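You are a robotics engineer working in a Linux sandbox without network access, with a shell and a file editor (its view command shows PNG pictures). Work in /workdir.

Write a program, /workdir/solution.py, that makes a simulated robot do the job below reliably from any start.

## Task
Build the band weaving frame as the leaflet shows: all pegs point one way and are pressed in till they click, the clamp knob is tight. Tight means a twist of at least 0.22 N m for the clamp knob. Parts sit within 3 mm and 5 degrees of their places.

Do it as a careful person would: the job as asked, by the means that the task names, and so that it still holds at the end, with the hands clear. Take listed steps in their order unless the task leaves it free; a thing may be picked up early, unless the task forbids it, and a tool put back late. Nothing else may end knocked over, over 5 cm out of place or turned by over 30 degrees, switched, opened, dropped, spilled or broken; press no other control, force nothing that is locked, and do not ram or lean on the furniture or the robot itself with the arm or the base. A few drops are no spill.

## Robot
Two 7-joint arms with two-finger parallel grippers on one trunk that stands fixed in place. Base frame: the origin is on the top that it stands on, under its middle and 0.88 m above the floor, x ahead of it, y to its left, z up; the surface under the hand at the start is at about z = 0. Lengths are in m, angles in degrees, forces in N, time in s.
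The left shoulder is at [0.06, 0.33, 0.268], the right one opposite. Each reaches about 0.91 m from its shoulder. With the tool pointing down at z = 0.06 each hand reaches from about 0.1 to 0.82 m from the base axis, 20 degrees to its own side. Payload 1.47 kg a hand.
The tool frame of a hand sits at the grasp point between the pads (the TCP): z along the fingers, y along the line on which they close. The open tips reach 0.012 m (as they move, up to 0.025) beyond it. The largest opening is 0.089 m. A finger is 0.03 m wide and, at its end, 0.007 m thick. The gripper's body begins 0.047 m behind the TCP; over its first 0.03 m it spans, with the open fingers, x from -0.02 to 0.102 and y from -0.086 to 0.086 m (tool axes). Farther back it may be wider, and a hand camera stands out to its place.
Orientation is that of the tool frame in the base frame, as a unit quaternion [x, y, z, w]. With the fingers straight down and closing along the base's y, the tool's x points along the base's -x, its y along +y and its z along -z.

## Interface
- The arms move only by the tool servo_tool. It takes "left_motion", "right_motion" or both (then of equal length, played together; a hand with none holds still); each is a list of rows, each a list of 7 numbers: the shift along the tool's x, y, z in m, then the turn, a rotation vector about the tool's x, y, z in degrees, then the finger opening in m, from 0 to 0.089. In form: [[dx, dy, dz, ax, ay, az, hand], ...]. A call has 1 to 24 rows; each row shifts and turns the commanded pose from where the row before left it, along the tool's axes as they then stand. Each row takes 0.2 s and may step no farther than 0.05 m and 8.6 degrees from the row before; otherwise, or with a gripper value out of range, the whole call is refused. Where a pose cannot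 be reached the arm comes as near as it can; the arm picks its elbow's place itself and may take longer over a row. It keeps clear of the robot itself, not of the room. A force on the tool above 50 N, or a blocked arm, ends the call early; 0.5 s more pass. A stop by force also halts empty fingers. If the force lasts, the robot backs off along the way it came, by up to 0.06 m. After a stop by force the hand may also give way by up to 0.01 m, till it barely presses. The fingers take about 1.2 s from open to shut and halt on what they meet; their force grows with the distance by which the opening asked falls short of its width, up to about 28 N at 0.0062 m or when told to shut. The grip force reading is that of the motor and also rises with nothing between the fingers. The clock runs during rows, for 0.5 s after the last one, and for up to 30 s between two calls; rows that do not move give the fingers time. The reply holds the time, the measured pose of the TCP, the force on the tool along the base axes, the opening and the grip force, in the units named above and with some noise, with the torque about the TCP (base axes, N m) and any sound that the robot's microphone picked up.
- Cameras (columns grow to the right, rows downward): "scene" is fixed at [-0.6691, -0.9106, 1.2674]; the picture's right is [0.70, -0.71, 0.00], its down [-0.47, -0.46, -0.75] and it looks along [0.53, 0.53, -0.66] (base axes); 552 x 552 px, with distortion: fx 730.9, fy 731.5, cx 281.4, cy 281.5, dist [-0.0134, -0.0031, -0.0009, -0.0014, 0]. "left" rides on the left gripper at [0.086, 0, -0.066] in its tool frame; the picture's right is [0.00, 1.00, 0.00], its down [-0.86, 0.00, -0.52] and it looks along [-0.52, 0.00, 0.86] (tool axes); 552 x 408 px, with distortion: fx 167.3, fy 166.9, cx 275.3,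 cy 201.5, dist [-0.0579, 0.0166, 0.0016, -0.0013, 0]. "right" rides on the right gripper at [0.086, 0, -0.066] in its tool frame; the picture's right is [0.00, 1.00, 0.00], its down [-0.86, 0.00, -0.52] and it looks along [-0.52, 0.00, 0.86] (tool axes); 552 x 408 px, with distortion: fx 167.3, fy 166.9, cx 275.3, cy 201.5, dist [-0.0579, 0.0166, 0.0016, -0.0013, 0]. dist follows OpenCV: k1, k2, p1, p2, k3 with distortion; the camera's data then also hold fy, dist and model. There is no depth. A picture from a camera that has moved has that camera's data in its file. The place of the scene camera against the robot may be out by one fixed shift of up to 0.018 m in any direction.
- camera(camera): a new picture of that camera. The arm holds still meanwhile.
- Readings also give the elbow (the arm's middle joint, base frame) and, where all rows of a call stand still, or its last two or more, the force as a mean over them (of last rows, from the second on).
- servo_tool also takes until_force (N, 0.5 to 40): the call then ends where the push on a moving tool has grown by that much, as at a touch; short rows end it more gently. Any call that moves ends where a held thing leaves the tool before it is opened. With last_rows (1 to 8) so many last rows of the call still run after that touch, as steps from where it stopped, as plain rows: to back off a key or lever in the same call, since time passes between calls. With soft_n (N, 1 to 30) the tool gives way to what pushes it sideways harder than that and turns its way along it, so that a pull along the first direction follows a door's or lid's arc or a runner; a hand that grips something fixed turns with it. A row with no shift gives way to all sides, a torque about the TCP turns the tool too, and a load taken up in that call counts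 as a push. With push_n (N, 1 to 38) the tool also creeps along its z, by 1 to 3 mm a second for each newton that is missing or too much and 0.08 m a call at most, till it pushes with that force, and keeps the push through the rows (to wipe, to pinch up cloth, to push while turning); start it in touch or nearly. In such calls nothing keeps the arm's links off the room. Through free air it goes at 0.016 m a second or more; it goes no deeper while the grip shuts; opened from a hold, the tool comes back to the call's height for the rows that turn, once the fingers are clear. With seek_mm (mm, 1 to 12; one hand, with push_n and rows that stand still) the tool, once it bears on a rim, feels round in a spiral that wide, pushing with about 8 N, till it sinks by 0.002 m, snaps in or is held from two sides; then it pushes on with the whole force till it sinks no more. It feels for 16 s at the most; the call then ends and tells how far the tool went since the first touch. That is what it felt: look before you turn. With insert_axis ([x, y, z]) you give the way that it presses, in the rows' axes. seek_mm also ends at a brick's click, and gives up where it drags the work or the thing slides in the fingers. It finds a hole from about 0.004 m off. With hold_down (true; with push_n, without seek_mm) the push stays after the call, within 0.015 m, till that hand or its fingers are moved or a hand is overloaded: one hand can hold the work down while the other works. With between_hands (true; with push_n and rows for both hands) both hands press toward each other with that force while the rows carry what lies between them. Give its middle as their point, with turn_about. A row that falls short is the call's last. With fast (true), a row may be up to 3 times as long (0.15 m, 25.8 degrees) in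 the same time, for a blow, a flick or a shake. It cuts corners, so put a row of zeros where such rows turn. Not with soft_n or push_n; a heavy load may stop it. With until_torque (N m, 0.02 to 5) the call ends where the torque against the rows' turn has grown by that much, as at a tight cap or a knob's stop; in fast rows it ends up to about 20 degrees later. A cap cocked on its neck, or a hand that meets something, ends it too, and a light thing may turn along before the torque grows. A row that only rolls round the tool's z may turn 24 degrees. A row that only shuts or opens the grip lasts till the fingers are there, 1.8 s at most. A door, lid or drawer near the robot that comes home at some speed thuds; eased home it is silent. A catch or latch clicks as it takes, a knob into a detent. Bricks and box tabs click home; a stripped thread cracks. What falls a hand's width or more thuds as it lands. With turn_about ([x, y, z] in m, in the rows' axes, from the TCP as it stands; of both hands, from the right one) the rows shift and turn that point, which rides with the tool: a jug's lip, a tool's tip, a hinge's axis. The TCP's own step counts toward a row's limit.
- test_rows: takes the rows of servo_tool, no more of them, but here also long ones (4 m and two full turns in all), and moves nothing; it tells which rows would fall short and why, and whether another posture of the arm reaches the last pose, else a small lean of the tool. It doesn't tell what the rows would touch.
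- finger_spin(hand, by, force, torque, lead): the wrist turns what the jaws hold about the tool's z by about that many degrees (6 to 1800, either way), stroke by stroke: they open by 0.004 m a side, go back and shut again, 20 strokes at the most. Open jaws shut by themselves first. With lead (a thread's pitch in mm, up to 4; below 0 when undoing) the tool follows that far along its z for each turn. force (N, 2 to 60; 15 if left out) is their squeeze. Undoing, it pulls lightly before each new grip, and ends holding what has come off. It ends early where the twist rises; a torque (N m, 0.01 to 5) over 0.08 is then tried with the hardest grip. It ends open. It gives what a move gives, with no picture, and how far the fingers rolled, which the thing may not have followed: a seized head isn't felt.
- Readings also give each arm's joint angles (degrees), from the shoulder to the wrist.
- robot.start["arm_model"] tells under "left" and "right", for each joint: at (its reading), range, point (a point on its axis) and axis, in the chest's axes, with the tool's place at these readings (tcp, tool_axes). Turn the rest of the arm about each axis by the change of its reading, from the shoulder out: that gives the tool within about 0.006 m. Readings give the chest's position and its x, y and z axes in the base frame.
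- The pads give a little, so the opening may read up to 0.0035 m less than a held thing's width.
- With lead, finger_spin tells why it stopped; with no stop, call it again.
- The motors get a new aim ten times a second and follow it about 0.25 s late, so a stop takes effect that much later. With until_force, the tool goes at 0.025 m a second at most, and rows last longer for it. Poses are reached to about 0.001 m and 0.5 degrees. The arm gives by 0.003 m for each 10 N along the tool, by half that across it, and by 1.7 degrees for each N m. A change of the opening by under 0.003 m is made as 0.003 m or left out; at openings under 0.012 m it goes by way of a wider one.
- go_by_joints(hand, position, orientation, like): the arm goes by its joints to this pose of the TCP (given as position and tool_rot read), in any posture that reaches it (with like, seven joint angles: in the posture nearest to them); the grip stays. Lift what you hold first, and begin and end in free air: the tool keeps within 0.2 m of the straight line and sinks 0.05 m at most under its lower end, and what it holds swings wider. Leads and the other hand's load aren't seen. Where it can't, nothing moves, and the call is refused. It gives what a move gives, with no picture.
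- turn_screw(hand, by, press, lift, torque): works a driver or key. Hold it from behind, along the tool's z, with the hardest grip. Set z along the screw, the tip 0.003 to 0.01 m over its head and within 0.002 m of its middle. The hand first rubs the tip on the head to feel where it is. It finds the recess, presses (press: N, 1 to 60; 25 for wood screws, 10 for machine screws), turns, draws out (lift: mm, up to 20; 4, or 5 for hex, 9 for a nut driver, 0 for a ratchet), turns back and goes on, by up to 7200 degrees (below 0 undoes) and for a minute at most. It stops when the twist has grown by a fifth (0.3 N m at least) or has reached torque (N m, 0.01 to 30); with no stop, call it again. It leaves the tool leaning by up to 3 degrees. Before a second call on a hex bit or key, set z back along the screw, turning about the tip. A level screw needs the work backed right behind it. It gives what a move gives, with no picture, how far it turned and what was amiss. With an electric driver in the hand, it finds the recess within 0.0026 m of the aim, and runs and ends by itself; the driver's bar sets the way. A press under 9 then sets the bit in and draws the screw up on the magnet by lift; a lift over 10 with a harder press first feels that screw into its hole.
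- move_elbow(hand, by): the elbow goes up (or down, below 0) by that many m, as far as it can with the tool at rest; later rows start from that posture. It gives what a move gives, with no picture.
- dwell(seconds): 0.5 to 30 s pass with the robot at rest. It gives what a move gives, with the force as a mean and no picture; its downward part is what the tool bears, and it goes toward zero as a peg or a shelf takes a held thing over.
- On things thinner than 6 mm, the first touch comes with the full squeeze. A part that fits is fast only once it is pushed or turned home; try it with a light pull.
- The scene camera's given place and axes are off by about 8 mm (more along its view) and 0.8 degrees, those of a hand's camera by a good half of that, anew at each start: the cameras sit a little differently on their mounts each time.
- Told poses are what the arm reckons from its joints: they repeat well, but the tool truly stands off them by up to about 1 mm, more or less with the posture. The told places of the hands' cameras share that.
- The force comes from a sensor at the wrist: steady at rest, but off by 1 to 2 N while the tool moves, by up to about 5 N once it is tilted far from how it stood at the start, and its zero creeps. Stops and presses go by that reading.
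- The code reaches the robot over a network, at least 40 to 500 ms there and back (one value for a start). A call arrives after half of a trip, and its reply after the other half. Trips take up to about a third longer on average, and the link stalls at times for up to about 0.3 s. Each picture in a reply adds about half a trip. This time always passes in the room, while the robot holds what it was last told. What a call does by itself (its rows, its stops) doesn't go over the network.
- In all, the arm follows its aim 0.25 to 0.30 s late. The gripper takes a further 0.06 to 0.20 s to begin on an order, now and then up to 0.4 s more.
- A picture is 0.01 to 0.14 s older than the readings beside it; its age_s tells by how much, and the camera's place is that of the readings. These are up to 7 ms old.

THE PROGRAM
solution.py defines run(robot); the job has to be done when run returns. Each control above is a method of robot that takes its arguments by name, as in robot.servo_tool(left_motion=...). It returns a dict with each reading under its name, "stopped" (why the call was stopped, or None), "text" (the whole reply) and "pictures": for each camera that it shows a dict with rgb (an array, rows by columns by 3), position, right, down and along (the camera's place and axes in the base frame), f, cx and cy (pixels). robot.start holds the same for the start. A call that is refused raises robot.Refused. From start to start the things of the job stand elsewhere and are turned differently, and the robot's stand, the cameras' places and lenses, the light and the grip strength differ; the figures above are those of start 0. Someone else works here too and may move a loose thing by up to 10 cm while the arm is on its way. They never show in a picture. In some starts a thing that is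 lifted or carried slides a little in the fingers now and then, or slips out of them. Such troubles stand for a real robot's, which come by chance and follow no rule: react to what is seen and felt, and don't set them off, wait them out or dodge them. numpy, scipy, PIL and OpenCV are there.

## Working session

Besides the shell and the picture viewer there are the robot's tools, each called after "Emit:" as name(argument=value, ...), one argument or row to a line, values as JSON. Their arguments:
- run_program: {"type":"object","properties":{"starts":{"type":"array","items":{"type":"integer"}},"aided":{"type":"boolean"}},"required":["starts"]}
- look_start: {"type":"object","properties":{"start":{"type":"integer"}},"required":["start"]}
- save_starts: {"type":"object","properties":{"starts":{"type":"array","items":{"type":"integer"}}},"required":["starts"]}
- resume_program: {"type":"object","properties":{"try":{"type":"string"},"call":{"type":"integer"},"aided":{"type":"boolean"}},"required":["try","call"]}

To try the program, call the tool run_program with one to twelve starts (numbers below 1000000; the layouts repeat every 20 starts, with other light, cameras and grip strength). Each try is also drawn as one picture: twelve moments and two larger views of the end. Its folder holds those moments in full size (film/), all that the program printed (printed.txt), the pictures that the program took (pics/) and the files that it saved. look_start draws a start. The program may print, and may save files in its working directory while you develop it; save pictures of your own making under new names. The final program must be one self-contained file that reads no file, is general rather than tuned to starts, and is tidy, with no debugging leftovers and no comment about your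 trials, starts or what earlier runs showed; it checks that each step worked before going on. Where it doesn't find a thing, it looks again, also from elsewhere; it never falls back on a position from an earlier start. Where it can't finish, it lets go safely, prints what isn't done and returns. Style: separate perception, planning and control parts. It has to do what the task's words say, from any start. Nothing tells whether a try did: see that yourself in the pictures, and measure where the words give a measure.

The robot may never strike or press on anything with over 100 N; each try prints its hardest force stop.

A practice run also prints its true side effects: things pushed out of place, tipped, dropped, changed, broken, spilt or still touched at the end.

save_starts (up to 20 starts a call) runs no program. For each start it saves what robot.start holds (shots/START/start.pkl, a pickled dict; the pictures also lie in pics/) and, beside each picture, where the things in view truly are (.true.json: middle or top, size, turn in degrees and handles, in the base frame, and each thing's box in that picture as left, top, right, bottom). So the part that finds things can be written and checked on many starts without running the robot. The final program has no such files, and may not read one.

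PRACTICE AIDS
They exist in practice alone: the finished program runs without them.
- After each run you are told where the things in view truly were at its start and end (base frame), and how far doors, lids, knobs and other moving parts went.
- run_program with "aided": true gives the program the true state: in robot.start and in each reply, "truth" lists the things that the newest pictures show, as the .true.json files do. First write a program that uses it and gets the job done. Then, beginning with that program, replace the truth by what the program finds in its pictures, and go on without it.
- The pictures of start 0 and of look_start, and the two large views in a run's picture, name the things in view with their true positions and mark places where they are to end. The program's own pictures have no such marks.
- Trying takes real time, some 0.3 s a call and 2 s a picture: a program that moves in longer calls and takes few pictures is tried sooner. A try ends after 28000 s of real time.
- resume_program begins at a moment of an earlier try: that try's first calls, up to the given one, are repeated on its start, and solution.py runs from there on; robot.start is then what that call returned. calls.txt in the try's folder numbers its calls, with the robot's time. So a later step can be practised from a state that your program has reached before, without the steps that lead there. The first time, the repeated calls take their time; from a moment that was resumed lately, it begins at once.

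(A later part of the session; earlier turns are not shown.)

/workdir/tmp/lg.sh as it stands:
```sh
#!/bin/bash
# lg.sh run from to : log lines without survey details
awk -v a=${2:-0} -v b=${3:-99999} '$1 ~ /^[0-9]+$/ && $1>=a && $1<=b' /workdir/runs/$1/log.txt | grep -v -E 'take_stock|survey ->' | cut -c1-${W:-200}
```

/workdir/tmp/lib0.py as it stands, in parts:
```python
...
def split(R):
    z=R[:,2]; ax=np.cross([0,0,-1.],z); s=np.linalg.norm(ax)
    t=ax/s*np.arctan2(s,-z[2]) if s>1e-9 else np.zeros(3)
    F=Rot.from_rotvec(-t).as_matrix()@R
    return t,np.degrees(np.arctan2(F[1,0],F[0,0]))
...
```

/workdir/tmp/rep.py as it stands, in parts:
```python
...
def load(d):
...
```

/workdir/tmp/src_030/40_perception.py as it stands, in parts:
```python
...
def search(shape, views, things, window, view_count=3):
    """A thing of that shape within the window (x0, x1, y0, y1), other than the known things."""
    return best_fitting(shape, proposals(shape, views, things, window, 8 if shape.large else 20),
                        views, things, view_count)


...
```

```bash
cd /workdir; W=170 tmp/lg.sh 030_start4 481 760 | grep -v "step ->"
```

```text
 481    808 in_place -> True warp peg err[-1.  -0.6  0.1] yaw 100.1/100.0 tilt 91 ev25/25,0.96 [0.3s]
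 481    808 === STEP peg 1 of the tall post
 481    808 first_pick -> g4 left c0.64 at[187 512  43] z[0.28, -0.21, -0.94] q[-68 -21   1 173  34  38  84]  [3.3s]
 487    821 confirm True warp peg err[-1.4  0.4  6.4] yaw -86.1/-86.0 tilt 90 ev44/50,0.86
 489    827 feel -> left left[ 0.1 -0.5  0.1] F[0.1 0.2 0.2] [0.0s]
 492    833 onward -> left c0.00 at[303 186  98] z[-0.21, -0.04, -0.98] q[ 25 -16   1 156  10  51  29] [0.5s]
 495    838 side_views -> 8 right c2.59 at[374  44 208] z[-0.66, 0.38, -0.64] q[ 31  22  -1 100  42  89  47] [0.7s]
 502    849    views ['31/35', '35/42'] side mount [ 0.2 -0.4  0.4]
 502    849 sight -> warp peg err[-1.6  0.3  4.6] yaw 100.0/100.0 tilt 86 ev35/42,0.57 slid[-2.4 -0.  -1.5] [ 0.1 -0.5  0.2] | tall post err[-1.7 -0.4 -0. ] yaw 100.2/100
 503    852 set_against 7 right c0.56 at[211 169  97] z[0.49, 0.09, -0.86] q[ 81  17   0 123 -48  40 -72]
 512    869   feel -> right left[-0.   0.1 -0.2] F[ 0.5 -0.5  0.3] [0.0s]
 519    878 close -> 2.5 True click False span 102.8 F[5.4 4.7] astray[ 0.  -0.1  0.5] [0.0s]
 522    882 MOVED tall frame post [2. 1. 0.] to [250. 177. 137.] yaw 100.0 100.0 tilt 91
 525    886 close -> 2.5 True click False span 102.8 F[4.1 3.7] astray[-0.   0.2  0.9] [0.0s]
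 529    891 MOVED tall frame post [-2. -1.  0.] to [248. 176. 137.] yaw 100.0 100.0 tilt 90
 529    891 close -> 2.5 True click False span 102.9 F[3.  2.7] astray[-0.   0.1  0.3] [0.0s]
 532    895 MOVED tall frame post [2. 1. 0.] to [250. 177. 137.] yaw 100.0 100.0 tilt 91
 534    897 close -> 2.5 True click False span 102.7 F[2.7 2.9] astray[ 0.  -0.3  0.5] [0.0s]
 540    905 close -> 2.5 True click False span 102.7 F[3.4 2.7] astray[ 0.  -0.2  0.4] [0.0s]
 541    906 MOVED tall frame post [-2. -1.  0.] to [248. 176. 137.] yaw 100.0 100.0 tilt 90
 544    910 MOVED tall frame post [3. 1. 0.] to [251. 177. 137.] yaw 100.0 100.0 tilt 91
 546    912 close -> 2.5 True click False span 102.4 F[2.8 2.6] astray[ 0.1 -0.4  0.7] [0.0s]
 547    914 MOVED tall frame post [-2. -1.  0.] to [249. 176. 137.] yaw 100.0 100.0 tilt 90
 549    916 MOVED tall frame post [2. 1. 0.] to [251. 177. 137.] yaw 100.0 100.0 tilt 91
 552    920 close -> 2.5 True click False span 102.8 F[5.  3.9] astray[ 0.  -0.1  0.7] [0.0s]
 553    921 MOVED tall frame post [-2. -1.  0.] to [249. 176. 137.] yaw 100.0 100.0 tilt 90
 556    925 MOVED tall frame post [2. 1. 0.] to [251. 177. 137.] yaw 100.0 100.0 tilt 91
 558    928 close -> 2.5 True click False span 102.5 F[5.3 4.8] astray[ 0.  -0.1  0.6] [0.0s]
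 564    935 close -> 2.5 True click False span 102.6 F[3.6 4.9] astray[-0.1  0.3  0.9] [0.0s]
 569    942 close -> 2.5 True click False span 102.6 F[2.8 3. ] astray[ 0.1 -0.4 -0.1] [0.0s]
 575    949 close -> 2.5 True click False span 102.7 F[4.3 4.9] astray[ 0.1 -0.5  0.8] [0.0s]
 580    955 close -> 2.5 True click False span 102.5 F[3.2 2.8] astray[ 0.  -0.1  0.2] [0.0s]
 585    962 MOVED tall frame post [-2. -1.  0.] to [249. 176. 137.] yaw 100.0 100.0 tilt 90
 586    963 close -> 2.5 True click False span 102.4 F[4.7 4.3] astray[-0.   0.2  0.5] [0.0s]
 587    964 MOVED tall frame post [2. 1. 0.] to [251. 177. 137.] yaw 100.0 100.0 tilt 91
 590    968 MOVED weaving frame base [2. 1. 0.] to [311.  71.  53.] yaw 100.0 100.0 tilt 0
 592    971 close -> 2.5 True click False span 102.8 F[5.2 5.1] astray[ 0.1 -0.4  1.1] [0.0s]
 598    978 close -> 2.5 True click False span 102.6 F[5.5 4.9] astray[ 0.  -0.2  0.4] [0.0s]
 603    985 close -> 2.5 True click False span 103.0 F[4.3 4.6] astray[ 0.  -0.2  0.2] [0.0s]
 608    991 close -> 2.5 True click False span 103.1 F[3.4 3. ] astray[-0.   0.2  0.2] [0.0s]
 614    999 close -> 2.5 True click False span 102.8 F[4.9 3.8] astray[-0.   0.   0.6] [0.0s]
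 619   1005 close -> 2.5 True click False span 102.5 F[3.4 2.5] astray[ 0.  -0.2  0.7] [0.0s]
 625   1013 MOVED tall frame post [-2. -2.  0.] to [249. 175. 137.] yaw 100.0 100.0 tilt 89
 625   1013 close -> 2.5 True click False span 103.1 F[4.9 3.7] astray[ 0.1 -0.6  1.1] [0.0s]
 626   1014 MOVED tall frame post [1. 2. 0.] to [250. 177. 137.] yaw 100.0 100.0 tilt 90
 631   1020 close -> 2.5 True click False span 102.4 F[4.2 4.2] astray[-0.   0.   0.7] [0.0s]
 636   1027 close -> 2.5 True click False span 103.0 F[4.2 3.7] astray[-0.1  0.4  0.3] [0.0s]
 641   1033 close -> 2.5 True click False span 102.8 F[3.4 2.6] astray[ 0.1 -0.3  0.3] [0.0s]
 644   1037 feel -> right left[-0.1 -0.  -0.1] F[ 0.8 -0.7  0.2] [0.0s]
 653   1050 TROUBLE the warp peg does not find its hole
 653   1050 survey 
 677   1085 === STEP peg 1 of the tall post
 677   1085 onward -> left c0.00 at[308 186 100] z[-0.19, -0.03, -0.98] q[ 26 -16   0 155   8  50  30] [0.5s]
 685   1100 MOVED warp peg [ 2. -1.  0.] to [392. 338. 171.] yaw 114.0 115.0 tilt 82
 686   1102 MOVED warp peg [ 2. -1.  1.] to [325. 189.  80.] yaw 99.0 99.0 tilt 85
 686   1102 side_views -> 7 right c2.60 at[375  43 208] z[-0.66, 0.38, -0.64] q[ 30  22   0 100  42  89  48] [0.7s]
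 692   1109    views ['27/31', '41/42'] side mount [ 0.3 -0.5  0.4]
 692   1109 sight -> warp peg err[-0.9 -0.2  2.8] yaw 99.6/99.0 tilt 85 ev41/42,0.77 slid[ 0.2 -0.3 -2.5] [-0.   3.9  0.1] | tall post err[-1.2 -0.3  0.3] yaw 99.8/100.0 
 695   1112    views ['34/36', '31/43'] side mount [ 0.2 -0.7  0.3]
 695   1112 sight -> warp peg err[-0.   0.1  1.4] yaw 100.2/100.0 tilt 89 ev31/43,0.50 slid[ 1.1  0.  -3.4] [-0.1  5.3 -0.2] | tall post err[-0.6 -0.7 -0.1] yaw 99.7/100.
 695   1112 onward -> left c0.00 at[308 186 102] z[-0.28, -0.05, -0.96] q[ 23 -13   1 152  11  55  26] [0.5s]
 700   1122 side_views -> 7 right c2.60 at[375  43 207] z[-0.66, 0.38, -0.64] q[ 30  22   0 100  42  89  47] [0.7s]
 706   1129    views ['28/31', '36/43'] side mount [ 0.5 -0.7  0.1]
 706   1129 sight -> warp peg err[ 0.2 -0.2  2. ] yaw 99.7/100.0 tilt 90 ev36/43,0.64 slid[-0.3 -0.5 -0.4] [-0.   0.1 -0. ] | tall post err[-1.  -0.9 -0.1] yaw 99.8/100.0
 707   1132 set_against 7 right c0.70 at[215 163  97] z[0.39, 0.32, -0.87] q[ 69  12   4 133 -61  19 -91]
 716   1150   feel -> right left[-0.5  0.2 -0. ] F[ 1.2 -0.5  0.3] [0.0s]
 722   1158 close -> 2.5 True click False span 102.9 F[2.9 3. ] astray[-0.   0.3  0.7] [0.0s]
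 729   1167 close -> 2.5 True click False span 98.8 F[3.9 3.8] astray[-0.   0.2  0.7] [0.0s]
 737   1177 ['heard: snap']
 737   1177 close -> 41.0 True click True span 87.6 F[16.4 19.1] astray[-0.   0.2  0.3] [0.0s]
 739   1180 MOVED tall frame post [2. 1. 0.] to [252. 178. 137.] yaw 100.0 100.0 tilt 91
 744   1187 feel -> right left[0.2 0.7 0.3] F[ 1.3 -0.7  0.4] [0.0s]
 752   1205 feel -> left left[ 0.4 -0.4  0.3] F[-0.1  0.2  0.6] [0.0s]
 753   1205 in_place -> True warp peg err[-1.3 -1.   1. ] yaw 99.7/100.0 tilt 90 ev36/39,0.93 [0.3s]
 753   1205 === STEP peg 2 of the tall post
 753   1205 first_pick -> g0 left c1.01 at[273 429  37] z[-0.0, -0.0, -1.0] q[-31 -21   9 176   8  25 155]  [2.5s]
 758   1214 confirm True warp peg err[-0.7 -0.4  0.5] yaw -86.1/-86.0 tilt 90 ev50/50,0.95
 760   1220 feel -> left left[ 0.2 -0.1  0.4] F[-0.5  0.2  0.2] [0.0s]
```

```bash
cd /workdir; W=170 tmp/lg.sh 030_start4 891 1152 | grep -v "step ->"
```

```text
 891   1433 in_place -> True warp peg err[-1.  -0.7  1. ] yaw 99.3/99.0 tilt 91 ev8/11,0.97 [0.4s]
 891   1433 === STEP peg 4 of the tall post
 891   1433 first_pick -> g5 left c0.53 at[209 427  40] z[-0.41, -0.21, -0.89] q[-32 -10   1 163  -2  54 151]  [5.0s]
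 898   1450 confirm True warp peg err[-1.   0.2  1.1] yaw -86.3/-86.0 tilt 90 ev49/52,0.97
 900   1455 feel -> left left[-0.7 -1.2 -0.8] F[-0.3  0.5  1.9] [0.0s]
 901   1457 MOVED clamp knob [-1.  2.  0.] to [201. 294.  18.] yaw -86.0 -86.0 tilt 0
 903   1461 onward -> left c0.01 at[294 184 237] z[0.4, 0.07, -0.91] q[ 43 -56   3 163 -20  60  62] [0.5s]
 906   1466 MOVED warp peg [-21. -11. -15.] to [322. 310. 186.] yaw -143.0 159.0 tilt 100
 907   1467 side_views -> 22 right c2.04 at[320  18 345] z[0.0, 0.77, -0.64] q[ 37 -32   2 142  55  48  98] [1.2s]
 914   1477    views ['34/44', '47/55'] side mount [ 0.4 -0.4 -0.7]
 914   1477 sight -> warp peg err[-0.9 -0.4  0.5] yaw 99.3/100.0 tilt 91 ev47/55,0.79 slid[-1.1 -0.1 -1. ] [-0.   0.4  0.1] | tall post err[-0.3 -0.7  1.5] yaw 99.5/99.0 
 915   1480 set_against 3 right c0.59 at[215 171 225] z[0.85, 0.14, -0.51] q[ 93   9   0 121 -69  66 -56]
 922   1495   feel -> right left[ 0.4  0.1 -0.5] F[ 1.1 -0.8  1. ] [0.0s]
 928   1503 close -> 2.5 True click False span 90.0 F[2.7 2.9] astray[-0.   0.1 -0.3] [0.0s]
 934   1510 close -> 2.5 True click False span 90.1 F[4.5 4.5] astray[-0.1  0.5 -0.3] [0.0s]
 939   1517 close -> 2.5 True click False span 90.0 F[4.5 4.8] astray[0.  0.  0.1] [0.0s]
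 944   1524 close -> 2.5 True click False span 89.9 F[4.2 4.7] astray[-0.1  0.4  0.6] [0.0s]
 950   1531 close -> 2.5 True click False span 89.6 F[2.8 3. ] astray[-0.1  0.6 -0.2] [0.0s]
 956   1538 close -> 2.5 True click False span 90.0 F[3.1 3.2] astray[-0.   0.1  0.4] [0.0s]
 962   1546 close -> 2.5 True click False span 90.1 F[3.8 3.9] astray[ 0.1 -0.6  0. ] [0.0s]
 968   1554 close -> 2.5 True click False span 90.0 F[4.9 5. ] astray[-0.   0.2  0.3] [0.0s]
 973   1560 close -> 2.5 True click False span 90.2 F[2.6 2.7] astray[-0.1  0.5 -0.3] [0.0s]
 980   1569 close -> 2.5 True click False span 89.9 F[5.3 5.4] astray[ 0.  -0.1  0.6] [0.0s]
 986   1577 MOVED warp peg [-2. -1.  0.] to [295. 184. 175.] yaw 99.0 99.0 tilt 91
 986   1577 close -> 2.5 True click False span 89.9 F[5.4 5.7] astray[0.  0.  0.5] [0.0s]
 987   1578 MOVED warp peg [2. 1. 0.] to [297. 185. 175.] yaw 99.0 99.0 tilt 92
 992   1584 close -> 2.5 True click False span 89.7 F[5.3 5.4] astray[-0.   0.2  0.6] [0.0s]
 998   1592 close -> 2.5 True click False span 89.7 F[4.8 4.9] astray[-0.1  0.4 -0.1] [0.0s]
1003   1598 close -> 2.5 True click False span 90.1 F[2.8 2.9] astray[ 0.  -0.2 -0. ] [0.0s]
1009   1606 close -> 2.5 True click False span 89.5 F[4.5 4.6] astray[ 0.  -0.   0.7] [0.0s]
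1015   1613 close -> 2.5 True click False span 89.4 F[4.6 4.5] astray[-0.1  0.9  0.6] [0.0s]
1021   1621 close -> 2.5 True click False span 89.9 F[4.1 4.5] astray[-0.1  0.4  0.1] [0.0s]
1027   1628 close -> 2.5 True click False span 89.8 F[4.3 4.4] astray[ 0.  -0.1 -0.3] [0.0s]
1033   1636 close -> 2.5 True click False span 89.6 F[4.4 4.8] astray[-0.1  0.5  0.2] [0.0s]
1039   1644 close -> 2.5 True click False span 89.8 F[5.3 5.6] astray[-0.   0.2  0.8] [0.0s]
1044   1650 close -> 2.5 True click False span 90.1 F[2.6 2.8] astray[ 0.  -0.   0.6] [0.0s]
1050   1658 close -> 2.5 True click False span 89.9 F[3.8 3.8] astray[-0.   0.1 -0. ] [0.0s]
1056   1666 close -> 2.5 True click False span 90.1 F[4.6 4.7] astray[ 0.1 -0.3  0.5] [0.0s]
1059   1670 feel -> right left[ 1.  -0.1  1.1] F[ 1.5 -0.7  0.6] [0.0s]
1068   1686 TROUBLE the warp peg does not find its hole
1068   1686 survey 
1093   1722 === STEP peg 4 of the tall post
1093   1722 onward -> left c0.01 at[296 184 239] z[0.39, 0.07, -0.92] q[ 43 -55   3 162 -19  60  62] [0.6s]
1102   1740 side_views -> 22 right c2.04 at[321  18 346] z[0.0, 0.77, -0.64] q[ 36 -31   2 142  55  48  98] [1.2s]
1108   1748    views ['37/41', '51/53'] side mount [ 0.5 -0.6 -0.6]
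1108   1748 sight -> warp peg err[-1.1 -0.4  1.3] yaw 99.5/100.0 tilt 93 ev51/53,0.74 slid[0.1 0.2 1.3] [ 0.1 -2.1 -0.1] | tall post err[-1.4 -0.4  1.2] yaw 99.6/99.0 til
1111   1750    views ['39/44', '52/55'] side mount [ 0.3 -0.6 -0.7]
1111   1750 sight -> warp peg err[-0.4  0.2  0.4] yaw 99.5/100.0 tilt 91 ev52/55,0.74 slid[0.2 0.3 1.1] [ 0. -2.  0.] | tall post err[-1.  -0.4  1.2] yaw 99.4/99.0 tilt 9
1111   1750 set_against 3 right c1.29 at[215 171 225] z[0.85, 0.14, -0.51] q[ 93   9   0 121 -69  66 -56]
1118   1767   feel -> right left[-0.4  0.  -0.5] F[ 1.5 -0.8  0.7] [0.0s]
1124   1775 close -> 2.5 True click False span 89.5 F[2.6 2.8] astray[ 0.  -0.2 -0.2] [0.0s]
1132   1785 close -> 2.5 True click False span 85.4 F[4.1 4.2] astray[-0.1  0.7 -0.4] [0.0s]
1138   1793 MOVED warp peg [2. 1. 0.] to [318.  52.  86.] yaw 100.0 99.0 tilt 92
1138   1793 MOVED tall frame post [2. 1. 0.] to [254. 179. 137.] yaw 100.0 99.0 tilt 91
1138   1793 ['heard: snap']
1138   1793 close -> 41.0 True click True span 75.2 F[15. 16.] astray[-0.1  0.4  0.3] [0.0s]
1139   1794 MOVED short frame post [2. 1. 0.] to [276.  45. 120.] yaw 100.0 99.0 tilt 92
1139   1794 MOVED warp peg [2. 0. 1.] to [296. 185.  84.] yaw 100.0 100.0 tilt 92
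1139   1794 MOVED warp peg [2. 0. 1.] to [298. 185. 130.] yaw 100.0 99.0 tilt 92
1139   1794 MOVED warp peg [2. 0. 1.] to [299. 185. 176.] yaw 99.0 99.0 tilt 92
1140   1795 MOVED weaving frame base [2. 0. 1.] to [313.  71.  54.] yaw 100.0 99.0 tilt 1
1140   1795 MOVED tall frame post [ 2. -1.  1.] to [256. 178. 138.] yaw 99.0 99.0 tilt 92
1142   1799 MOVED tall frame post [-2.  0. -1.] to [254. 178. 137.] yaw 99.0 99.0 tilt 91
1143   1801 feel -> right left[-1.6 -0.2 -0.1] F[ 1.6 -1.   0.6] [0.0s]
1151   1815 feel -> left left[-1.6 -0.1  0.4] F[-0.4  0.   0. ] [0.0s]
1152   1815 in_place -> True warp peg err[-0.9 -0.6  2.1] yaw 98.9/100.0 tilt 91 ev34/39,0.97 [0.4s]
1152   1815 === STEP the tension block
1152   1815 first_pick -> g5 left c0.00 at[345 314  54] z[0.0, -0.0, -1.0] q[  2 -14   1 166   1  29   6]  [1.0s]
```

```bash
cd /workdir; cat tmp/calls.py; cat tmp/t7.py; cat src/20_parts.py | sed -n 1,226p
```

```text
"""calls.py RUN from to [hand]: compact list of calls"""
import pickle,sys,numpy as np
np.set_printoptions(precision=1,suppress=True,linewidth=200)
d,a,b=sys.argv[1],int(sys.argv[2]),int(sys.argv[3]); hands=sys.argv[4:] or ['left','right']
with open(f'/workdir/runs/{d}/rec.pkl','rb') as f:
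    while True:
        try: n,name,kw,r=pickle.load(f)
        except EOFError: break
        if n>b: break
        if n<a or name=='camera': continue
        if isinstance(r,str): print(n,name,'REFUSED',r[:100]); continue
        mv=''.join(f' {k[0]}{len(v)}' for k,v in kw.items() if k.endswith('motion')); o={k:(round(v,2) if isinstance(v,float) else v) for k,v in kw.items() if k in('until_force','until_torque','seek_mm','push_n')}
        print(n,name[:2],mv,o or '',' | '.join(f"{np.array(r[h+'_position'])*1e3} F{np.array(r.get(h+'_mean force',r[h+'_ft_force']))} M{np.round(r[h+'_wrist_torque'],2).tolist()} w{r[h+'_width']*1e3:.1f}" for h in hands),(r['stopped'] or '')[:int(__import__('os').environ.get('S',0))], 'STOP' if r['stopped'] else '')
import rep,numpy as np,sys,time,pickle,glob,cv2
M=rep.module()
def state(d,sn,upto):
    rec=rep.load(d); S=pickle.load(open(f'/workdir/runs/{d}/s{sn:04d}.pkl','rb'))
    last=[r for n,name,kw,r in rec if n<=upto and isinstance(r,dict) and name!='camera'][-1]
    class Rb: start=dict(last,**S['start']); Refused=ValueError
    job=M.Job(Rb); al=[M.Thing(M._SH[n],o) for n,o,c in S['things']]
    for t,(n,o,c) in zip(al,S['things']): t.carrier=None if c is None else job.control.arms[c] if isinstance(c,str) else al[c]
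    k=len(al)-S['nlost']; job.room.things,job.room.lost=al[:k],al[k:]
    for a,m in job.scout.mounts.items(): m.offset=S['mounts'][a.hand]
    job.room.clutter.heights,job.room.clutter.near=S['heights'],S['near']; job.scout.calibrated=job.surveyed=True
    M._log=print; M._S['job']=job; M._S['truth']=last.get('truth',[])
    return job,rec
if __name__=='__main__':
    job,rec=state('027_start4',98,109); arm=job.control.arms['left']
    for n,name,kw,r in rec:
        if 104<=n<=110 or 160<=n<=170:
            if name=='go_by_joints':
                q=np.array([kw['like']]); print(n,kw['hand'],q[0].round(),np.round(kw['position'],3),'got',r if isinstance(r,str) else np.round(r[kw['hand']+'_joint angles']),round(job.room.arm_gap(arm,q,.052)[0]*1e3))
    job,rec=state('027_start4',210,176); arm=job.control.arms['left']; print(arm.joints,job.room.held_by(arm))
    for seed in range(4):
        t0=time.time()
        try: print(np.round(M.plan_path(job.room,arm,np.array([29,17,1,115,31,94,29.]),np.random.default_rng(seed))).tolist())
        except M.Trouble as e: print(e)
        print(time.time()-t0)


# ======================================================================================
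# The parts. Each has its axes as in the built frame: x along the rail from the stud to
# the tall post, y from the pegs' heads to the posts, z up.
# ======================================================================================

RAIL_Y, RAIL_TOP, PLATE_TOP = 0.042, 0.0615, 0.0215
STUD_X, STUD_TOP = -0.125, 0.106
MORTISE_X = {'short post': -0.02, 'tall post': 0.115}
MORTISE_DEPTH = 0.032
POST_LENGTH = {'short post': 0.18, 'tall post': 0.215}
HOLES = {'short post': (0.058, 0.108, 0.158), 'tall post': (0.055, 0.101, 0.147, 0.193)}
POST_FACE = 0.01
PEG_END, TENON = 0.047, 0.014
BLOCK_HEIGHT, WASHER_HEIGHT, KNOB_HEIGHT = 0.024, 0.003, 0.02
THREAD, PITCH = 0.0065, 0.0011
TRAY_TOP = 0.008
CRADLES = [(-0.116 + 0.046 * k, y, 0.0245) for y, count in ((0.06, 4), (-0.06, 3))
           for k in range(count)]
CHEEKS = (-0.03, 0.02)
BLOCK_REST, WASHER_STAND, KNOB_REST = (0.0944, 0.0755, 0.026), (0.0345, -0.0695, 0.017), (0.1045, -0.0695, TRAY_TOP)
SQUARE = ((-1, -1), (1, -1), (1, 1), (-1, 1))


def line(a, b, step=0.008):
    """Points along a straight edge, each with the edge's direction."""
    a, b = np.array(a, float), np.array(b, float)
    count = int(np.clip(np.linalg.norm(b - a) / step, 3, 16))
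    share = (np.arange(count)[:, None] + 1) / (count + 1)
    return np.hstack([a + share * (b - a), np.tile(unit(b - a), (count, 1))])


def outline(corners):
    return np.vstack([line(a, b) for a, b in zip(corners, corners[1:] + corners[:1])])


def ring(centre, axis, radius, count=12):
    first = unit(np.cross(axis, (0.3, 0.5, 0.8)))
    second = np.cross(axis, first)
    angle = np.arange(count)[:, None] * 2 * np.pi / count
    return np.hstack([centre + radius * (np.cos(angle) * first + np.sin(angle) * second),
                      np.cos(angle) * second - np.sin(angle) * first])


def prism(profile, half_length):
    """The edges of a (y, z) profile drawn out along x."""
    ends = [outline([(x, y, z) for y, z in profile]) for x in (-half_length, half_length)]
    return np.vstack(ends + [line((-half_length, y, z), (half_length, y, z)) for y, z in profile])


def slab(half_length, y0, y1, z0, z1):
    return prism([(y0, z0), (y1, z0), (y1, z1), (y0, z1)], half_length)


class Shape:
    """A part's solid boxes (low, high) and rods (start, end, radius), and how it looks.

    The skin lists colours, each with points inside the part that show it; the rests are
    the turns in which the part can lie.
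    """

    def __init__(self, name, skin, boxes=(), rods=(), edges=(), holes=(), rests=(np.eye(4),)):
        self.name, self.skin, self.rests = name, skin, rests
        self.boxes = [np.array(box, float) for box in boxes]
        self.rods = [(np.array(a, float), np.array(b, float), radius) for a, b, radius in rods]
        rims = [ring(np.array(centre), axis, radius, 10) for centre, axis, radius in holes]
        rims += [ring(end, unit(b - a), radius) for a, b, radius in self.rods for end in (a, b)]
        self.edges = np.vstack([*edges, *rims])
        self.solids = list(self.boxes)
        for a, b, radius in self.rods:
            girth = radius * (1 - abs(unit(b - a)))
            self.solids.append(np.array([np.minimum(a, b) - girth, np.maximum(a, b) + girth]))
        self.low, self.high = np.min(self.solids, (0, 1)), np.max(self.solids, (0, 1))
        self.middle, self.size = (self.low + self.high) / 2, np.linalg.norm(self.high - self.low)
        self.large = self.size > 0.25
        self.inner = np.vstack([points for _, points in skin])
        self.corners = np.vstack([grid(*solid.T) for solid in self.solids])
        balls = []
        for low, high in self.solids:
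            radius = float(np.clip(min(high - low) / 2, 0.003, 0.011))
            centres = grid(*(spaced(lo + radius, hi - radius, 0.02) if hi - lo > 2.1 * radius
                             else [(lo + hi) / 2] for lo, hi in zip(low, high)))
            balls.append(np.c_[centres, np.full(len(centres), radius)])
        self.balls = np.vstack(balls)

    def lying(self, rest, x, y, yaw, floor=0.0):
        """The pose in that rest with the middle over (x, y) and the lowest point on the floor."""
        pose = flat(x, y, 0, yaw) @ rest @ shift(-self.middle)
        return shift(0, 0, floor - apply(pose, self.corners)[:, 2].min()) @ pose

    def distance(self, points):
        return np.min([box_distance(points, *solid) for solid in self.solids], 0)

    def edges_from(self, eye):
        """The sharp edges, and the rods' sides as they show to an eye."""
        sides = []
        for a, b, radius in self.rods:
            axis = unit(b - a)
            toward = eye - a - axis * ((eye - a) @ axis)
            near = radius / max(np.linalg.norm(toward), 1e-9)
            if near < 0.9 and np.linalg.norm(b - a) > 0.005:
                for side in (-1, 1):
                    out = near * unit(toward) + side * np.sqrt(1 - near ** 2) * np.cross(axis, unit(toward))
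                    sides.append(line(a + radius * out, b + radius * out))
        return np.vstack([self.edges, *sides])

    def hides(self, points, eye, margin):
        """Which points the part, grown by the margin, hides from an eye."""
        rays = eye - points
        hidden = np.zeros(len(points), bool)
        for index, (low, high) in enumerate(self.solids):
            enter, leave = box_passage(points, rays, low - margin, high + margin)
            if index >= len(self.boxes):
                a, b, radius = self.rods[index - len(self.boxes)]
                across = 1 - abs(unit(b - a))
                first, last = ball_passage((points - a) * across, rays * across, radius + margin)
                enter, leave = np.maximum(enter, first), np.minimum(leave, last)
            hidden |= np.maximum(enter, 0) < np.minimum(leave, 1)
        return hidden


def post_shape(name):
    length = POST_LENGTH[name]
    return Shape(name, [('pale wood', grid((-.012, .012), [0], spaced(.006, length - .006, .02)))],
                 boxes=[((-.018, -POST_FACE, 0), (.018, POST_FACE, length))],
                 edges=[slab(.018, -POST_FACE, POST_FACE, 0, length)],
                 holes=[((0, -POST_FACE, z), (0, 1, 0), .0062) for z in HOLES[name]],
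                 rests=[turn('x', -90) @ turn('z', roll) for roll in (0, 90, 180, 270)])


def peg_shape(name, colour):
    shoulder = (0, PEG_END - TENON, 0)
    return Shape(name, [(colour, grid((-.003, .003), spaced(-.043, .043, .013), [0]))],
                 rods=[((0, -PEG_END, 0), shoulder, .008), (shoulder, (0, PEG_END, 0), .006)])


BASE = Shape(
    'base',
    [('red wood', np.vstack([grid(spaced(-.15, .15, .05), (-.055, -.02), [.012]),
                             grid((-.15, -.09, -.06, .02, .07, .15), (.032, .052), [.052])]))],
    boxes=[((-.16, -.065, 0), (.16, .065, PLATE_TOP)), ((-.16, .023, 0), (.16, .061, RAIL_TOP))],
    rods=[((STUD_X, RAIL_Y, RAIL_TOP), (STUD_X, RAIL_Y, STUD_TOP), .004)],
    edges=[prism([(-.065, 0), (.065, 0), (.065, PLATE_TOP), (.061, PLATE_TOP), (.061, RAIL_TOP),
                  (.023, RAIL_TOP), (.023, PLATE_TOP), (-.065, PLATE_TOP)], .16)]
    + [outline([(x + dx * .0184, RAIL_Y + dy * .0103, RAIL_TOP) for dx, dy in SQUARE])
       for x in MORTISE_X.values()])
POSTS = {name: post_shape(name) for name in POST_LENGTH}
PEGS = WARP_PEG, DARK_PEG = peg_shape('warp peg', 'pale wood'), peg_shape('dark peg', 'dark wood')
BLOCK = Shape(
    'tension block',
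    [('dark wood', grid((-.012, 0, .012), (-.02, -.01, .01, .02), [.012])),
     ('pale wood', grid((-.003, .003), spaced(-.085, -.04, .015), [.012]))],
    boxes=[((-.018, -.0265, 0), (.018, .0265, BLOCK_HEIGHT)),
           ((-.018, -.0265, -.014), (.018, -.02, 0)), ((-.018, .02, -.014), (.018, .0265, 0))],
    rods=[((0, -.0895, .012), (0, -.0265, .012), .008)],
    edges=[prism([(-.0265, -.014), (-.02, -.014), (-.02, 0), (.02, 0), (.02, -.014), (.0265, -.014),
                  (.0265, BLOCK_HEIGHT), (-.0265, BLOCK_HEIGHT)], .018)],
    holes=[((0, 0, z), UP, .0045) for z in (0, BLOCK_HEIGHT)],
    rests=[turn('y', roll) for roll in (0, 90, 180, 270)])
WASHER = Shape('washer', [('brass', ring(UP * .002, UP, .0085)[:, :3])],
               rods=[((0, 0, 0), (0, 0, WASHER_HEIGHT), .0128)], holes=[((0, 0, WASHER_HEIGHT), UP, .0045)])
KNOB = Shape('clamp knob', [('black', ring(UP * .014, UP, .0115)[:, :3])],
             rods=[((0, 0, .007), (0, 0, KNOB_HEIGHT), .0165), ((0, 0, 0), (0, 0, .007), .01)],
             holes=[((0, 0, z), UP, .004) for z in (0, KNOB_HEIGHT)],
             rests=[np.eye(4), turn('x', 180)])
TRAY = Shape(
    'tray',
    [('grey', np.vstack([grid(spaced(-.1, .13, .046), (-.103, 0), [.006]),
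                         grid((-.134, -.093, -.047, .055, .132), (-.08, -.04, .04, .1), [.006])])),
     ('pale wood', np.array([(x, y + dy, .018) for x, y, _ in CRADLES for dy in CHEEKS]))],
    boxes=[((-.139, -.11, 0), (.139, .11, TRAY_TOP)),
           (np.add(BLOCK_REST, (-.022, -.012, -.018)), np.add(BLOCK_REST, (.022, .012, 0))),
           (np.add(WASHER_STAND, (-.007, -.007, -.009)), np.add(WASHER_STAND, (.007, .007, 0)))]
    + [((x - .013, y + dy - .003, TRAY_TOP), (x + .013, y + dy + .003, .023))
       for x, y, _ in CRADLES for dy in CHEEKS],
    edges=[outline([(x * .139, y * .11, TRAY_TOP) for x, y in SQUARE])])

# The leaflet's card leans back; its z runs up the card.
LEAFLET = Shape('leaflet', [('paper', np.vstack([grid(spaced(-.2, .2, .04), [0], [.007]),
                                                  grid((-.205, .205), [0], spaced(.02, .17, .03))]))],
                boxes=[((-.21, 0, 0), (.21, .001, .306))], rests=[turn('x', -30)],
                edges=[outline([(-.21, 0, 0), (.21, 0, 0), (.21, 0, .306), (-.21, 0, .306)])])

# Where each part belongs, from the base or, for a peg, from its post.
POST_SEAT = {name: shift(x, RAIL_Y, RAIL_TOP - MORTISE_DEPTH) for name, x in MORTISE_X.items()}
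BLOCK_SEAT = shift(STUD_X, RAIL_Y, RAIL_TOP)
WASHER_SEAT = BLOCK_SEAT @ shift(0, 0, BLOCK_HEIGHT)
KNOB_SEAT = WASHER_SEAT @ shift(0, 0, WASHER_HEIGHT)


def peg_seat(height):
    return shift(0, TENON - POST_FACE - PEG_END, height)


@dataclass(eq=False)
class Thing:
    """A thing in the room; one that rides on a carrier has its pose from that."""
    shape: Shape
    offset: np.ndarray
    carrier: object = None

    @property
    def pose(self):
        return self.offset if self.carrier is None else self.carrier.pose @ self.offset

    def put(self, pose, carrier=None):
        self.carrier = carrier
        self.offset = pose if carrier is None else inverse(carrier.pose) @ pose

    @contextmanager
    def supposed_at(self, pose):
        was = self.offset, self.carrier
        self.put(pose)
        try:
            yield
        finally:
            self.offset, self.carrier = was

    @property
    def middle(self):
        return apply(self.pose, self.shape.middle)

    def rides_on(self, other):
        """Whether it is the other, or moves with it."""
        return self is other or isinstance(self.carrier, Thing) and self.carrier.rides_on(other)
```

```bash
cd /workdir; cat > tmp/t15.py <<'E'
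"""t15.py RUN hole_z from to: true peg tip against the true post per call"""
import pickle,sys,numpy as np
np.set_printoptions(precision=1,suppress=True,linewidth=200)
d,name,hz,a,b=sys.argv[1],sys.argv[2],float(sys.argv[3]),int(sys.argv[4]),int(sys.argv[5])
L={'short':.18,'tall':.215}[name]
with open(f'/workdir/runs/{d}/rec.pkl','rb') as f:
    while True:
        try: n,nm,kw,r=pickle.load(f)
        except EOFError: break
        if n>b: break
        if n<a or isinstance(r,str) or not r.get('truth') or nm=='camera': continue
        T=r['truth']; post=[t for t in T if t['name']==name+' frame post']
        if not post: continue
        post=post[0]; y=np.radians(post['yaw']); ex=np.array([np.cos(y),np.sin(y),0]); ey=np.array([-np.sin(y),np.cos(y),0])
        hole=np.array(post['centre'])+(0,0,hz-L/2)-ey*.01
        pegs=[t for t in T if 'peg' in t['name']]
        if not pegs: continue
        p=min(pegs,key=lambda t:np.linalg.norm(t['centre']-(hole-ey*.047)))
        c=np.array(p['centre'])-hole
        F=np.array(r.get('left_mean force',r['left_ft_force']))
        if n==a: print(p,post)
        if F@ey<-2 or len(sys.argv)>6: print(n,'centre x,y,z',np.array([c@ex,c@ey,c[2]])*1e3,'yaw',p['yaw'],post['yaw'],'tilt',p['tilt'],post['tilt'],'F',np.array([F@ex,F@ey,F[2]]),np.round(np.array(r['left_position'])*1e3,1))
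E
python3 tmp/t15.py 030_start4 tall 0.193 914 1060; python3 tmp/t15.py 030_start4 tall 0.193 1118 1140 | tail -n +2
```

```text
928 centre x,y,z [  5.9 -48.9   0.5] yaw 100.0 100.0 tilt 91 91 F [ 0.4 -2.6  0.3] [304.6 193.  238.7]
933 centre x,y,z [  0.8 -48.9   0.5] yaw 100.0 99.0 tilt 91 91 F [-0.7 -2.1  0.1] [306.2 186.4 239.3]
934 centre x,y,z [  1.  -47.9   0.5] yaw 100.0 99.0 tilt 91 91 F [ 0.2 -4.4  0.5] [305.3 186.5 238.7]
938 centre x,y,z [  0.8 -48.9   1.5] yaw 99.0 99.0 tilt 91 91 F [ 0.7 -2.2  0.8] [305.6 186.4 239.8]
939 centre x,y,z [ -0.  -47.7   0.5] yaw 100.0 99.0 tilt 92 91 F [ 1.5 -4.4  0.2] [304.9 185.9 239.1]
944 centre x,y,z [ -0.  -47.9   0.5] yaw 100.0 100.0 tilt 92 91 F [ 0.5 -4.2  1. ] [304.6 186.3 239. ]
950 centre x,y,z [  1.  -47.9   1.5] yaw 100.0 99.0 tilt 93 91 F [ 1.1 -2.8  0.6] [305.3 187.1 239.4]
956 centre x,y,z [ -0.  -47.7   1.5] yaw 100.0 99.0 tilt 93 91 F [ 0.7 -3.   0.4] [304.8 185.  239.2]
962 centre x,y,z [  1.  -47.9   0.5] yaw 100.0 99.0 tilt 93 91 F [ 0.8 -3.7  0.1] [305.2 186.3 238.4]
968 centre x,y,z [ -1.  -47.7   2.5] yaw 100.0 100.0 tilt 93 91 F [ 0.7 -4.8  0.3] [305.3 185.8 240.5]
973 centre x,y,z [ -0.  -47.7  -0.5] yaw 100.0 99.0 tilt 93 91 F [ 1.  -2.5  0.2] [304.8 185.8 237.5]
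979 centre x,y,z [  1.  -47.9   1.5] yaw 100.0 99.0 tilt 93 91 F [-0.1 -2.4 -0.4] [305.6 187.3 239.5]
980 centre x,y,z [  1.  -47.9   1.5] yaw 100.0 99.0 tilt 93 91 F [ 0.6 -5.2 -0.2] [304.7 187.1 240.1]
985 centre x,y,z [ -1.  -47.5   1.5] yaw 100.0 99.0 tilt 93 91 F [ 0.9 -2.   0.3] [305.4 184.4 239.9]
986 centre x,y,z [ -1.2 -48.5   1.5] yaw 100.0 99.0 tilt 93 90 F [ 1.6 -5.4  0.5] [304.4 184.4 240.1]
991 centre x,y,z [  0.8 -48.9  -0.5] yaw 100.0 99.0 tilt 93 91 F [ 1.2 -2.1  0.6] [305.4 186.5 237.9]
992 centre x,y,z [  1.1 -46.9  -0.5] yaw 100.0 99.0 tilt 93 91 F [ 2.3 -5.2  0.5] [304.2 186.7 238.1]
998 centre x,y,z [ -0.  -47.9   2.5] yaw 100.0 100.0 tilt 93 91 F [ 0.8 -4.7  0.3] [305.  186.9 240.5]
1003 centre x,y,z [ -2.2 -48.4  -0.5] yaw 100.0 99.0 tilt 93 91 F [ 0.7 -2.8  0.2] [306.1 184.3 238. ]
1009 centre x,y,z [  0.9 -48.    1.5] yaw 100.0 100.0 tilt 93 91 F [ 1.  -4.4  1.8] [304.4 187.7 239.3]
1015 centre x,y,z [ -0.2 -48.7   2.5] yaw 100.0 99.0 tilt 93 91 F [ 1.2 -4.5  0.7] [305.3 185.7 241.2]
1021 centre x,y,z [ -0.  -47.7  -1.5] yaw 100.0 99.0 tilt 93 91 F [ 0.7 -4.   0.5] [305.3 186.1 237. ]
1027 centre x,y,z [  0.9 -48.    1.5] yaw 100.0 100.0 tilt 93 91 F [ 0.3 -4.2  0.3] [304.7 187.4 240.1]
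1032 centre x,y,z [ -2.3 -49.4   1.5] yaw 100.0 99.0 tilt 93 91 F [ 0.3 -2.1  0.9] [306.3 183.9 239.3]
1033 centre x,y,z [ -2.2 -48.4   1.5] yaw 100.0 99.0 tilt 93 91 F [ 0.9 -4.3  0.4] [305.2 184.2 239.3]
1038 centre x,y,z [  1.8 -49.   -0.5] yaw 100.0 99.0 tilt 93 91 F [ 0.7 -2.2  0.7] [305.5 187.2 237.9]
1039 centre x,y,z [  0.9 -48.    0.5] yaw 100.0 100.0 tilt 93 91 F [ 1.5 -5.3  0.1] [304.5 187.7 238.2]
1044 centre x,y,z [ -0.  -47.7   3.5] yaw 100.0 99.0 tilt 93 91 F [ 0.8 -2.5 -0.2] [305.1 185.8 241.9]
1050 centre x,y,z [ -1.2 -48.5  -0.5] yaw 100.0 99.0 tilt 93 91 F [ 0.7 -3.8  0.9] [305.5 184.6 237.1]
1056 centre x,y,z [  0.9 -48.    1.5] yaw 100.0 100.0 tilt 93 91 F [ 1.4 -4.6  1.8] [305.  188.1 239.8]
1124 centre x,y,z [  6.  -47.9  -0.5] yaw 100.0 100.0 tilt 91 91 F [-0.7 -2.4  0.6] [303.6 192.6 237.3]
1131 centre x,y,z [  0.4 -44.7  -0.5] yaw 100.0 99.0 tilt 91 91 F [ 0.9 -2.2 -1.9] [301.6 185.7 237.1]
1132 centre x,y,z [  0.6 -43.8  -0.5] yaw 100.0 99.0 tilt 91 91 F [ 1.  -3.9 -1.4] [300.5 185.9 237.2]
1133 centre x,y,z [  0.6 -43.8  -1.5] yaw 100.0 99.0 tilt 91 91 F [ 2. -6. -1.] [299.9 185.5 237.1]
1134 centre x,y,z [  0.1 -40.6  -1.5] yaw 100.0 99.0 tilt 91 91 F [ 1.6 -6.5 -1. ] [297.6 185.2 236.9]
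1135 centre x,y,z [  1.2 -39.8  -1.5] yaw 100.0 99.0 tilt 91 91 F [ 1.5 -9.3 -1.2] [296.5 185.6 237.1]
1136 centre x,y,z [  1.4 -38.8  -0.5] yaw 100.0 99.0 tilt 91 91 F [  2.3 -12.   -0.7] [295.6 185.6 237. ]
1137 centre x,y,z [  0.5 -37.7  -0.5] yaw 100.0 99.0 tilt 91 91 F [  2.1 -15.2  -1. ] [294.3 185.6 237.2]
1138 centre x,y,z [  0.  -34.6  -0.5] yaw 100.0 99.0 tilt 91 91 F [  2.1 -14.8  -0.6] [292.7 185.  237.6]
1139 centre x,y,z [  0.9 -35.7  -1.5] yaw 100.0 99.0 tilt 91 92 F [-0.4 -3.1 -0.3] [294.2 184.3 237.5]
```

```bash
cd /workdir; cat > tmp/t16.py <<'E'
"""peg stats from logs"""
import sys,re,glob
for d in sorted(glob.glob(f'/workdir/runs/{sys.argv[1]}_start*')):
    print(d[-11:]); cur=None
    for l in open(d+'/log.txt'):
        if '=== STEP' in l:
            if cur and 'peg' in cur['n']: print('  ',cur['k'],cur['n'][:22].ljust(22),cur['g'].ljust(8),'probes',cur['p']-1,'snap',cur['f'],'dt',int(l.split()[1])-cur['t'],cur['s'],cur['e'])
            cur=dict(n=l.split('STEP ')[1].strip(),k=l.split()[0],t=int(l.split()[1]),p=0,g='',f='',s='',e='')
        elif cur is None: continue
        elif 'first_pick ->' in l: cur['g']+=l.split('-> ')[1][:5]+('v' if 'via' in l else '')
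        elif 'close -> 2.5' in l: cur['p']+=1
        elif 'close -> 41' in l: cur['f']=l.split('click ')[1][:1]+re.search(r'F\[.*?\]',l).group()
        elif 'sight ->' in l:
            m=re.findall(r'err(\[.*?\]) yaw (\S+) tilt (\S+)',l); cur['s']=' '.join(x[0]+' '+x[2] for x in m)
        elif 'TROUBLE' in l: cur['e']=l.split('TROUBLE')[1].strip()[:50]
E
python3 tmp/t16.py 030
```

```text
/030_start0
   262 peg 1 of the short pos g4 ri    probes 1 snap TF[13.2 16. ] dt 142 [ 0.1 -0.6  0.6] 90 [ 0.3 -0.5 -0.2] 90 
   335 peg 2 of the short pos g18 l    probes 1 snap TF[19.7 22.6] dt 150 [2.2 2.3 0.1] 88 [2.5 1.7 1. ] 90 
   413 peg 3 of the short pos g2 ri    probes 1 snap TF[11.4 14.8] dt 149 [ 0.5 -0.1  0.7] 91 [0.5 0.1 0. ] 91 
   484 peg 1 of the tall post g4 ri    probes 1 snap TF[12.4 17. ] dt 122 [1.6 0.3 0.7] 90 [ 1.   1.  -0.3] 90 
   547 peg 2 of the tall post g4 ri    probes 1 snap TF[17.6 19. ] dt 132 [-0.1 -0.4  0.5] 90 [0.7 0.9 0. ] 90 
   614 peg 3 of the tall post g2 ri    probes 1 snap TF[15.1 15.7] dt 133 [ 0.4 -0.4  1.1] 91 [ 0.5 -0.1 -0.1] 91 
   682 peg 4 of the tall post g13 r    probes -1 snap  dt 132 [ 0.5  0.6 -0.5] 91 [-0.9  0.1 -1. ] 91 there is no room for a hand at the post
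/030_start1
   246 peg 1 of the short pos g4 ri    probes 1 snap TF[11.6 12.9] dt 102 [-0.4  0.3 -0.1] 90 [0.3 0.1 0.6] 90 
030_start12
   221 peg 1 of the short pos g4 ri    probes 1 snap FF[23.6 27.1] dt 219 [-4.9 -2.9 -1.9] 86 [-1.  -0.1  0.3] 90 the peg has not clicked
   368 peg 1 of the short pos          probes -1 snap TF[14.4 16.4] dt 60  
   406 peg 2 of the short pos g18 l    probes 1 snap TF[12.2 18.8] dt 112 [ 1.1  1.1 -0.6] 90 [1.6 0.6 0.6] 90 
   478 peg 3 of the short pos g2 ri    probes 1 snap TF[10.8 11.3] dt 124 [-0.9  0.6  1.1] 91 [-0.2  0.2  0.3] 91 
   553 peg 1 of the tall post g0 ri    probes 1 snap TF[ 8.8 14.2] dt 96 [0.7 1.  1.5] 90 [ 0.2  0.5 -0.1] 90 
   617 peg 2 of the tall post g0 le    probes 1 snap TF[14.2 19.7] dt 101 [-0.1  0.7  0.8] 89 [-0.3  1.  -0.3] 90 
   682 peg 3 of the tall post g10 l    probes 1 snap TF[10.1 15.3] dt 109 [1.2 1.3 0.6] 90 [ 1.   0.8 -0.1] 91 
   754 peg 4 of the tall post g13 l    probes 1 snap TF[8.2 9.9] dt 101 [1.7 0.6 0.5] 89 [1.2 0.8 0. ] 91 
030_start17
   193 peg 1 of the short pos g4 ri    probes 1 snap TF[ 8.8 10.8] dt 133 [-0.5  0.3 -0.2] 90 [-0.4 -0.6 -0.7] 90 
   264 peg 2 of the short pos g18 l    probes 3 snap TF[20.3 23. ] dt 176 [ 0.7  2.5 -0.8] 90 [0.7 0.9 0.1] 90 
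   358 peg 3 of the short pos g2 ri    probes 1 snap TF[10.8 10.9] dt 144 [-0.6 -0.3 -0.2] 91 [ 1.1  0.9 -0.5] 91 
   433 peg 1 of the tall post g0 le    probes 1 snap TF[7.5 8.7] dt 136 [ 0.2 -0.2  1.2] 90 [-0.4  0.3 -0.4] 90 
   503 peg 2 of the tall post g1 ri    probes 1 snap TF[13.5 17.3] dt 137 [1.4 0.  0.3] 90 [ 0.2  0.4 -1. ] 90 
/030_start4
   214 peg 1 of the short pos g4 le    probes 1 snap TF[16.3 19.8] dt 118 [-0.5 -0.2  2.1] 92 [2.  0.3 1. ] 90 
   287 peg 2 of the short pos g18 l    probes 4 snap TF[16.7 18.2] dt 142 [-1.  -0.7 -0.1] 89 [-1.5 -0.1  1.1] 90 
   376 peg 3 of the short pos g9 le    probes 7 snap TF[13.8 18.7] dt 174 [-3.  -1.2  1.9] 91 [-1.8 -0.9  0.9] 91 
   481 peg 1 of the tall post g4 le    probes 22 snap  dt 277 [-1.6  0.3  4.6] 86 [-1.7 -0.4 -0. ] 90 the warp peg does not find its hole
   677 peg 1 of the tall post          probes 1 snap TF[16.4 19.1] dt 120 [ 0.2 -0.2  2. ] 90 [-1.  -0.9 -0.1] 90 
   753 peg 2 of the tall post g0 le    probes 1 snap TF[13.5 14.2] dt 107 [ 0.5 -0.1  2. ] 90 [-1.3  0.3  1.5] 90 
   817 peg 3 of the tall post g9 le    probes 1 snap TF[18.4 19.1] dt 121 [-1.4 -0.8  1.1] 89 [-2.4 -0.9 -0.3] 91 
   891 peg 4 of the tall post g5 le    probes 22 snap  dt 289 [-0.9 -0.4  0.5] 91 [-0.3 -0.7  1.5] 91 the warp peg does not find its hole
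   1093 peg 4 of the tall post          probes 1 snap TF[15. 16.] dt 93 [-0.4  0.2  0.4] 91 [-1.  -0.4  1.2] 91 
/030_start9
   168 peg 1 of the short pos g4 ri    probes 1 snap TF[13.7 15.8] dt 153 [-0.7  0.1 -0. ] 91 [-1.  -0.3  0.8] 90 
   241 peg 2 of the short pos g18 l    probes 1 snap TF[14.3 21.3] dt 147 [-0.8 -0.3  0.4] 90 [-1.5  0.8  0.9] 90 
   307 peg 3 of the short pos g2 ri    probes 1 snap TF[15.1 19.5] dt 168 [-1.2 -0.4  1.4] 90 [-0.9  0.2  0.6] 90 
   384 peg 1 of the tall post g4 ri    probes 1 snap TF[17.1 20.6] dt 130 [-0.8 -0.2  1. ] 90 [-0.6  0.1  0.1] 90 
   447 peg 2 of the tall post g4 ri    probes 1 snap TF[17.9 19.9] dt 123 [-1.9  0.3  0.3] 90 [-1.  -0.3  0.1] 90 
   507 peg 3 of the tall post g18 r    probes 1 snap TF[10.2 13.7] dt 136 [ 0.7 -0.1  0.3] 92 [0.3 0.  0.3] 91 
```

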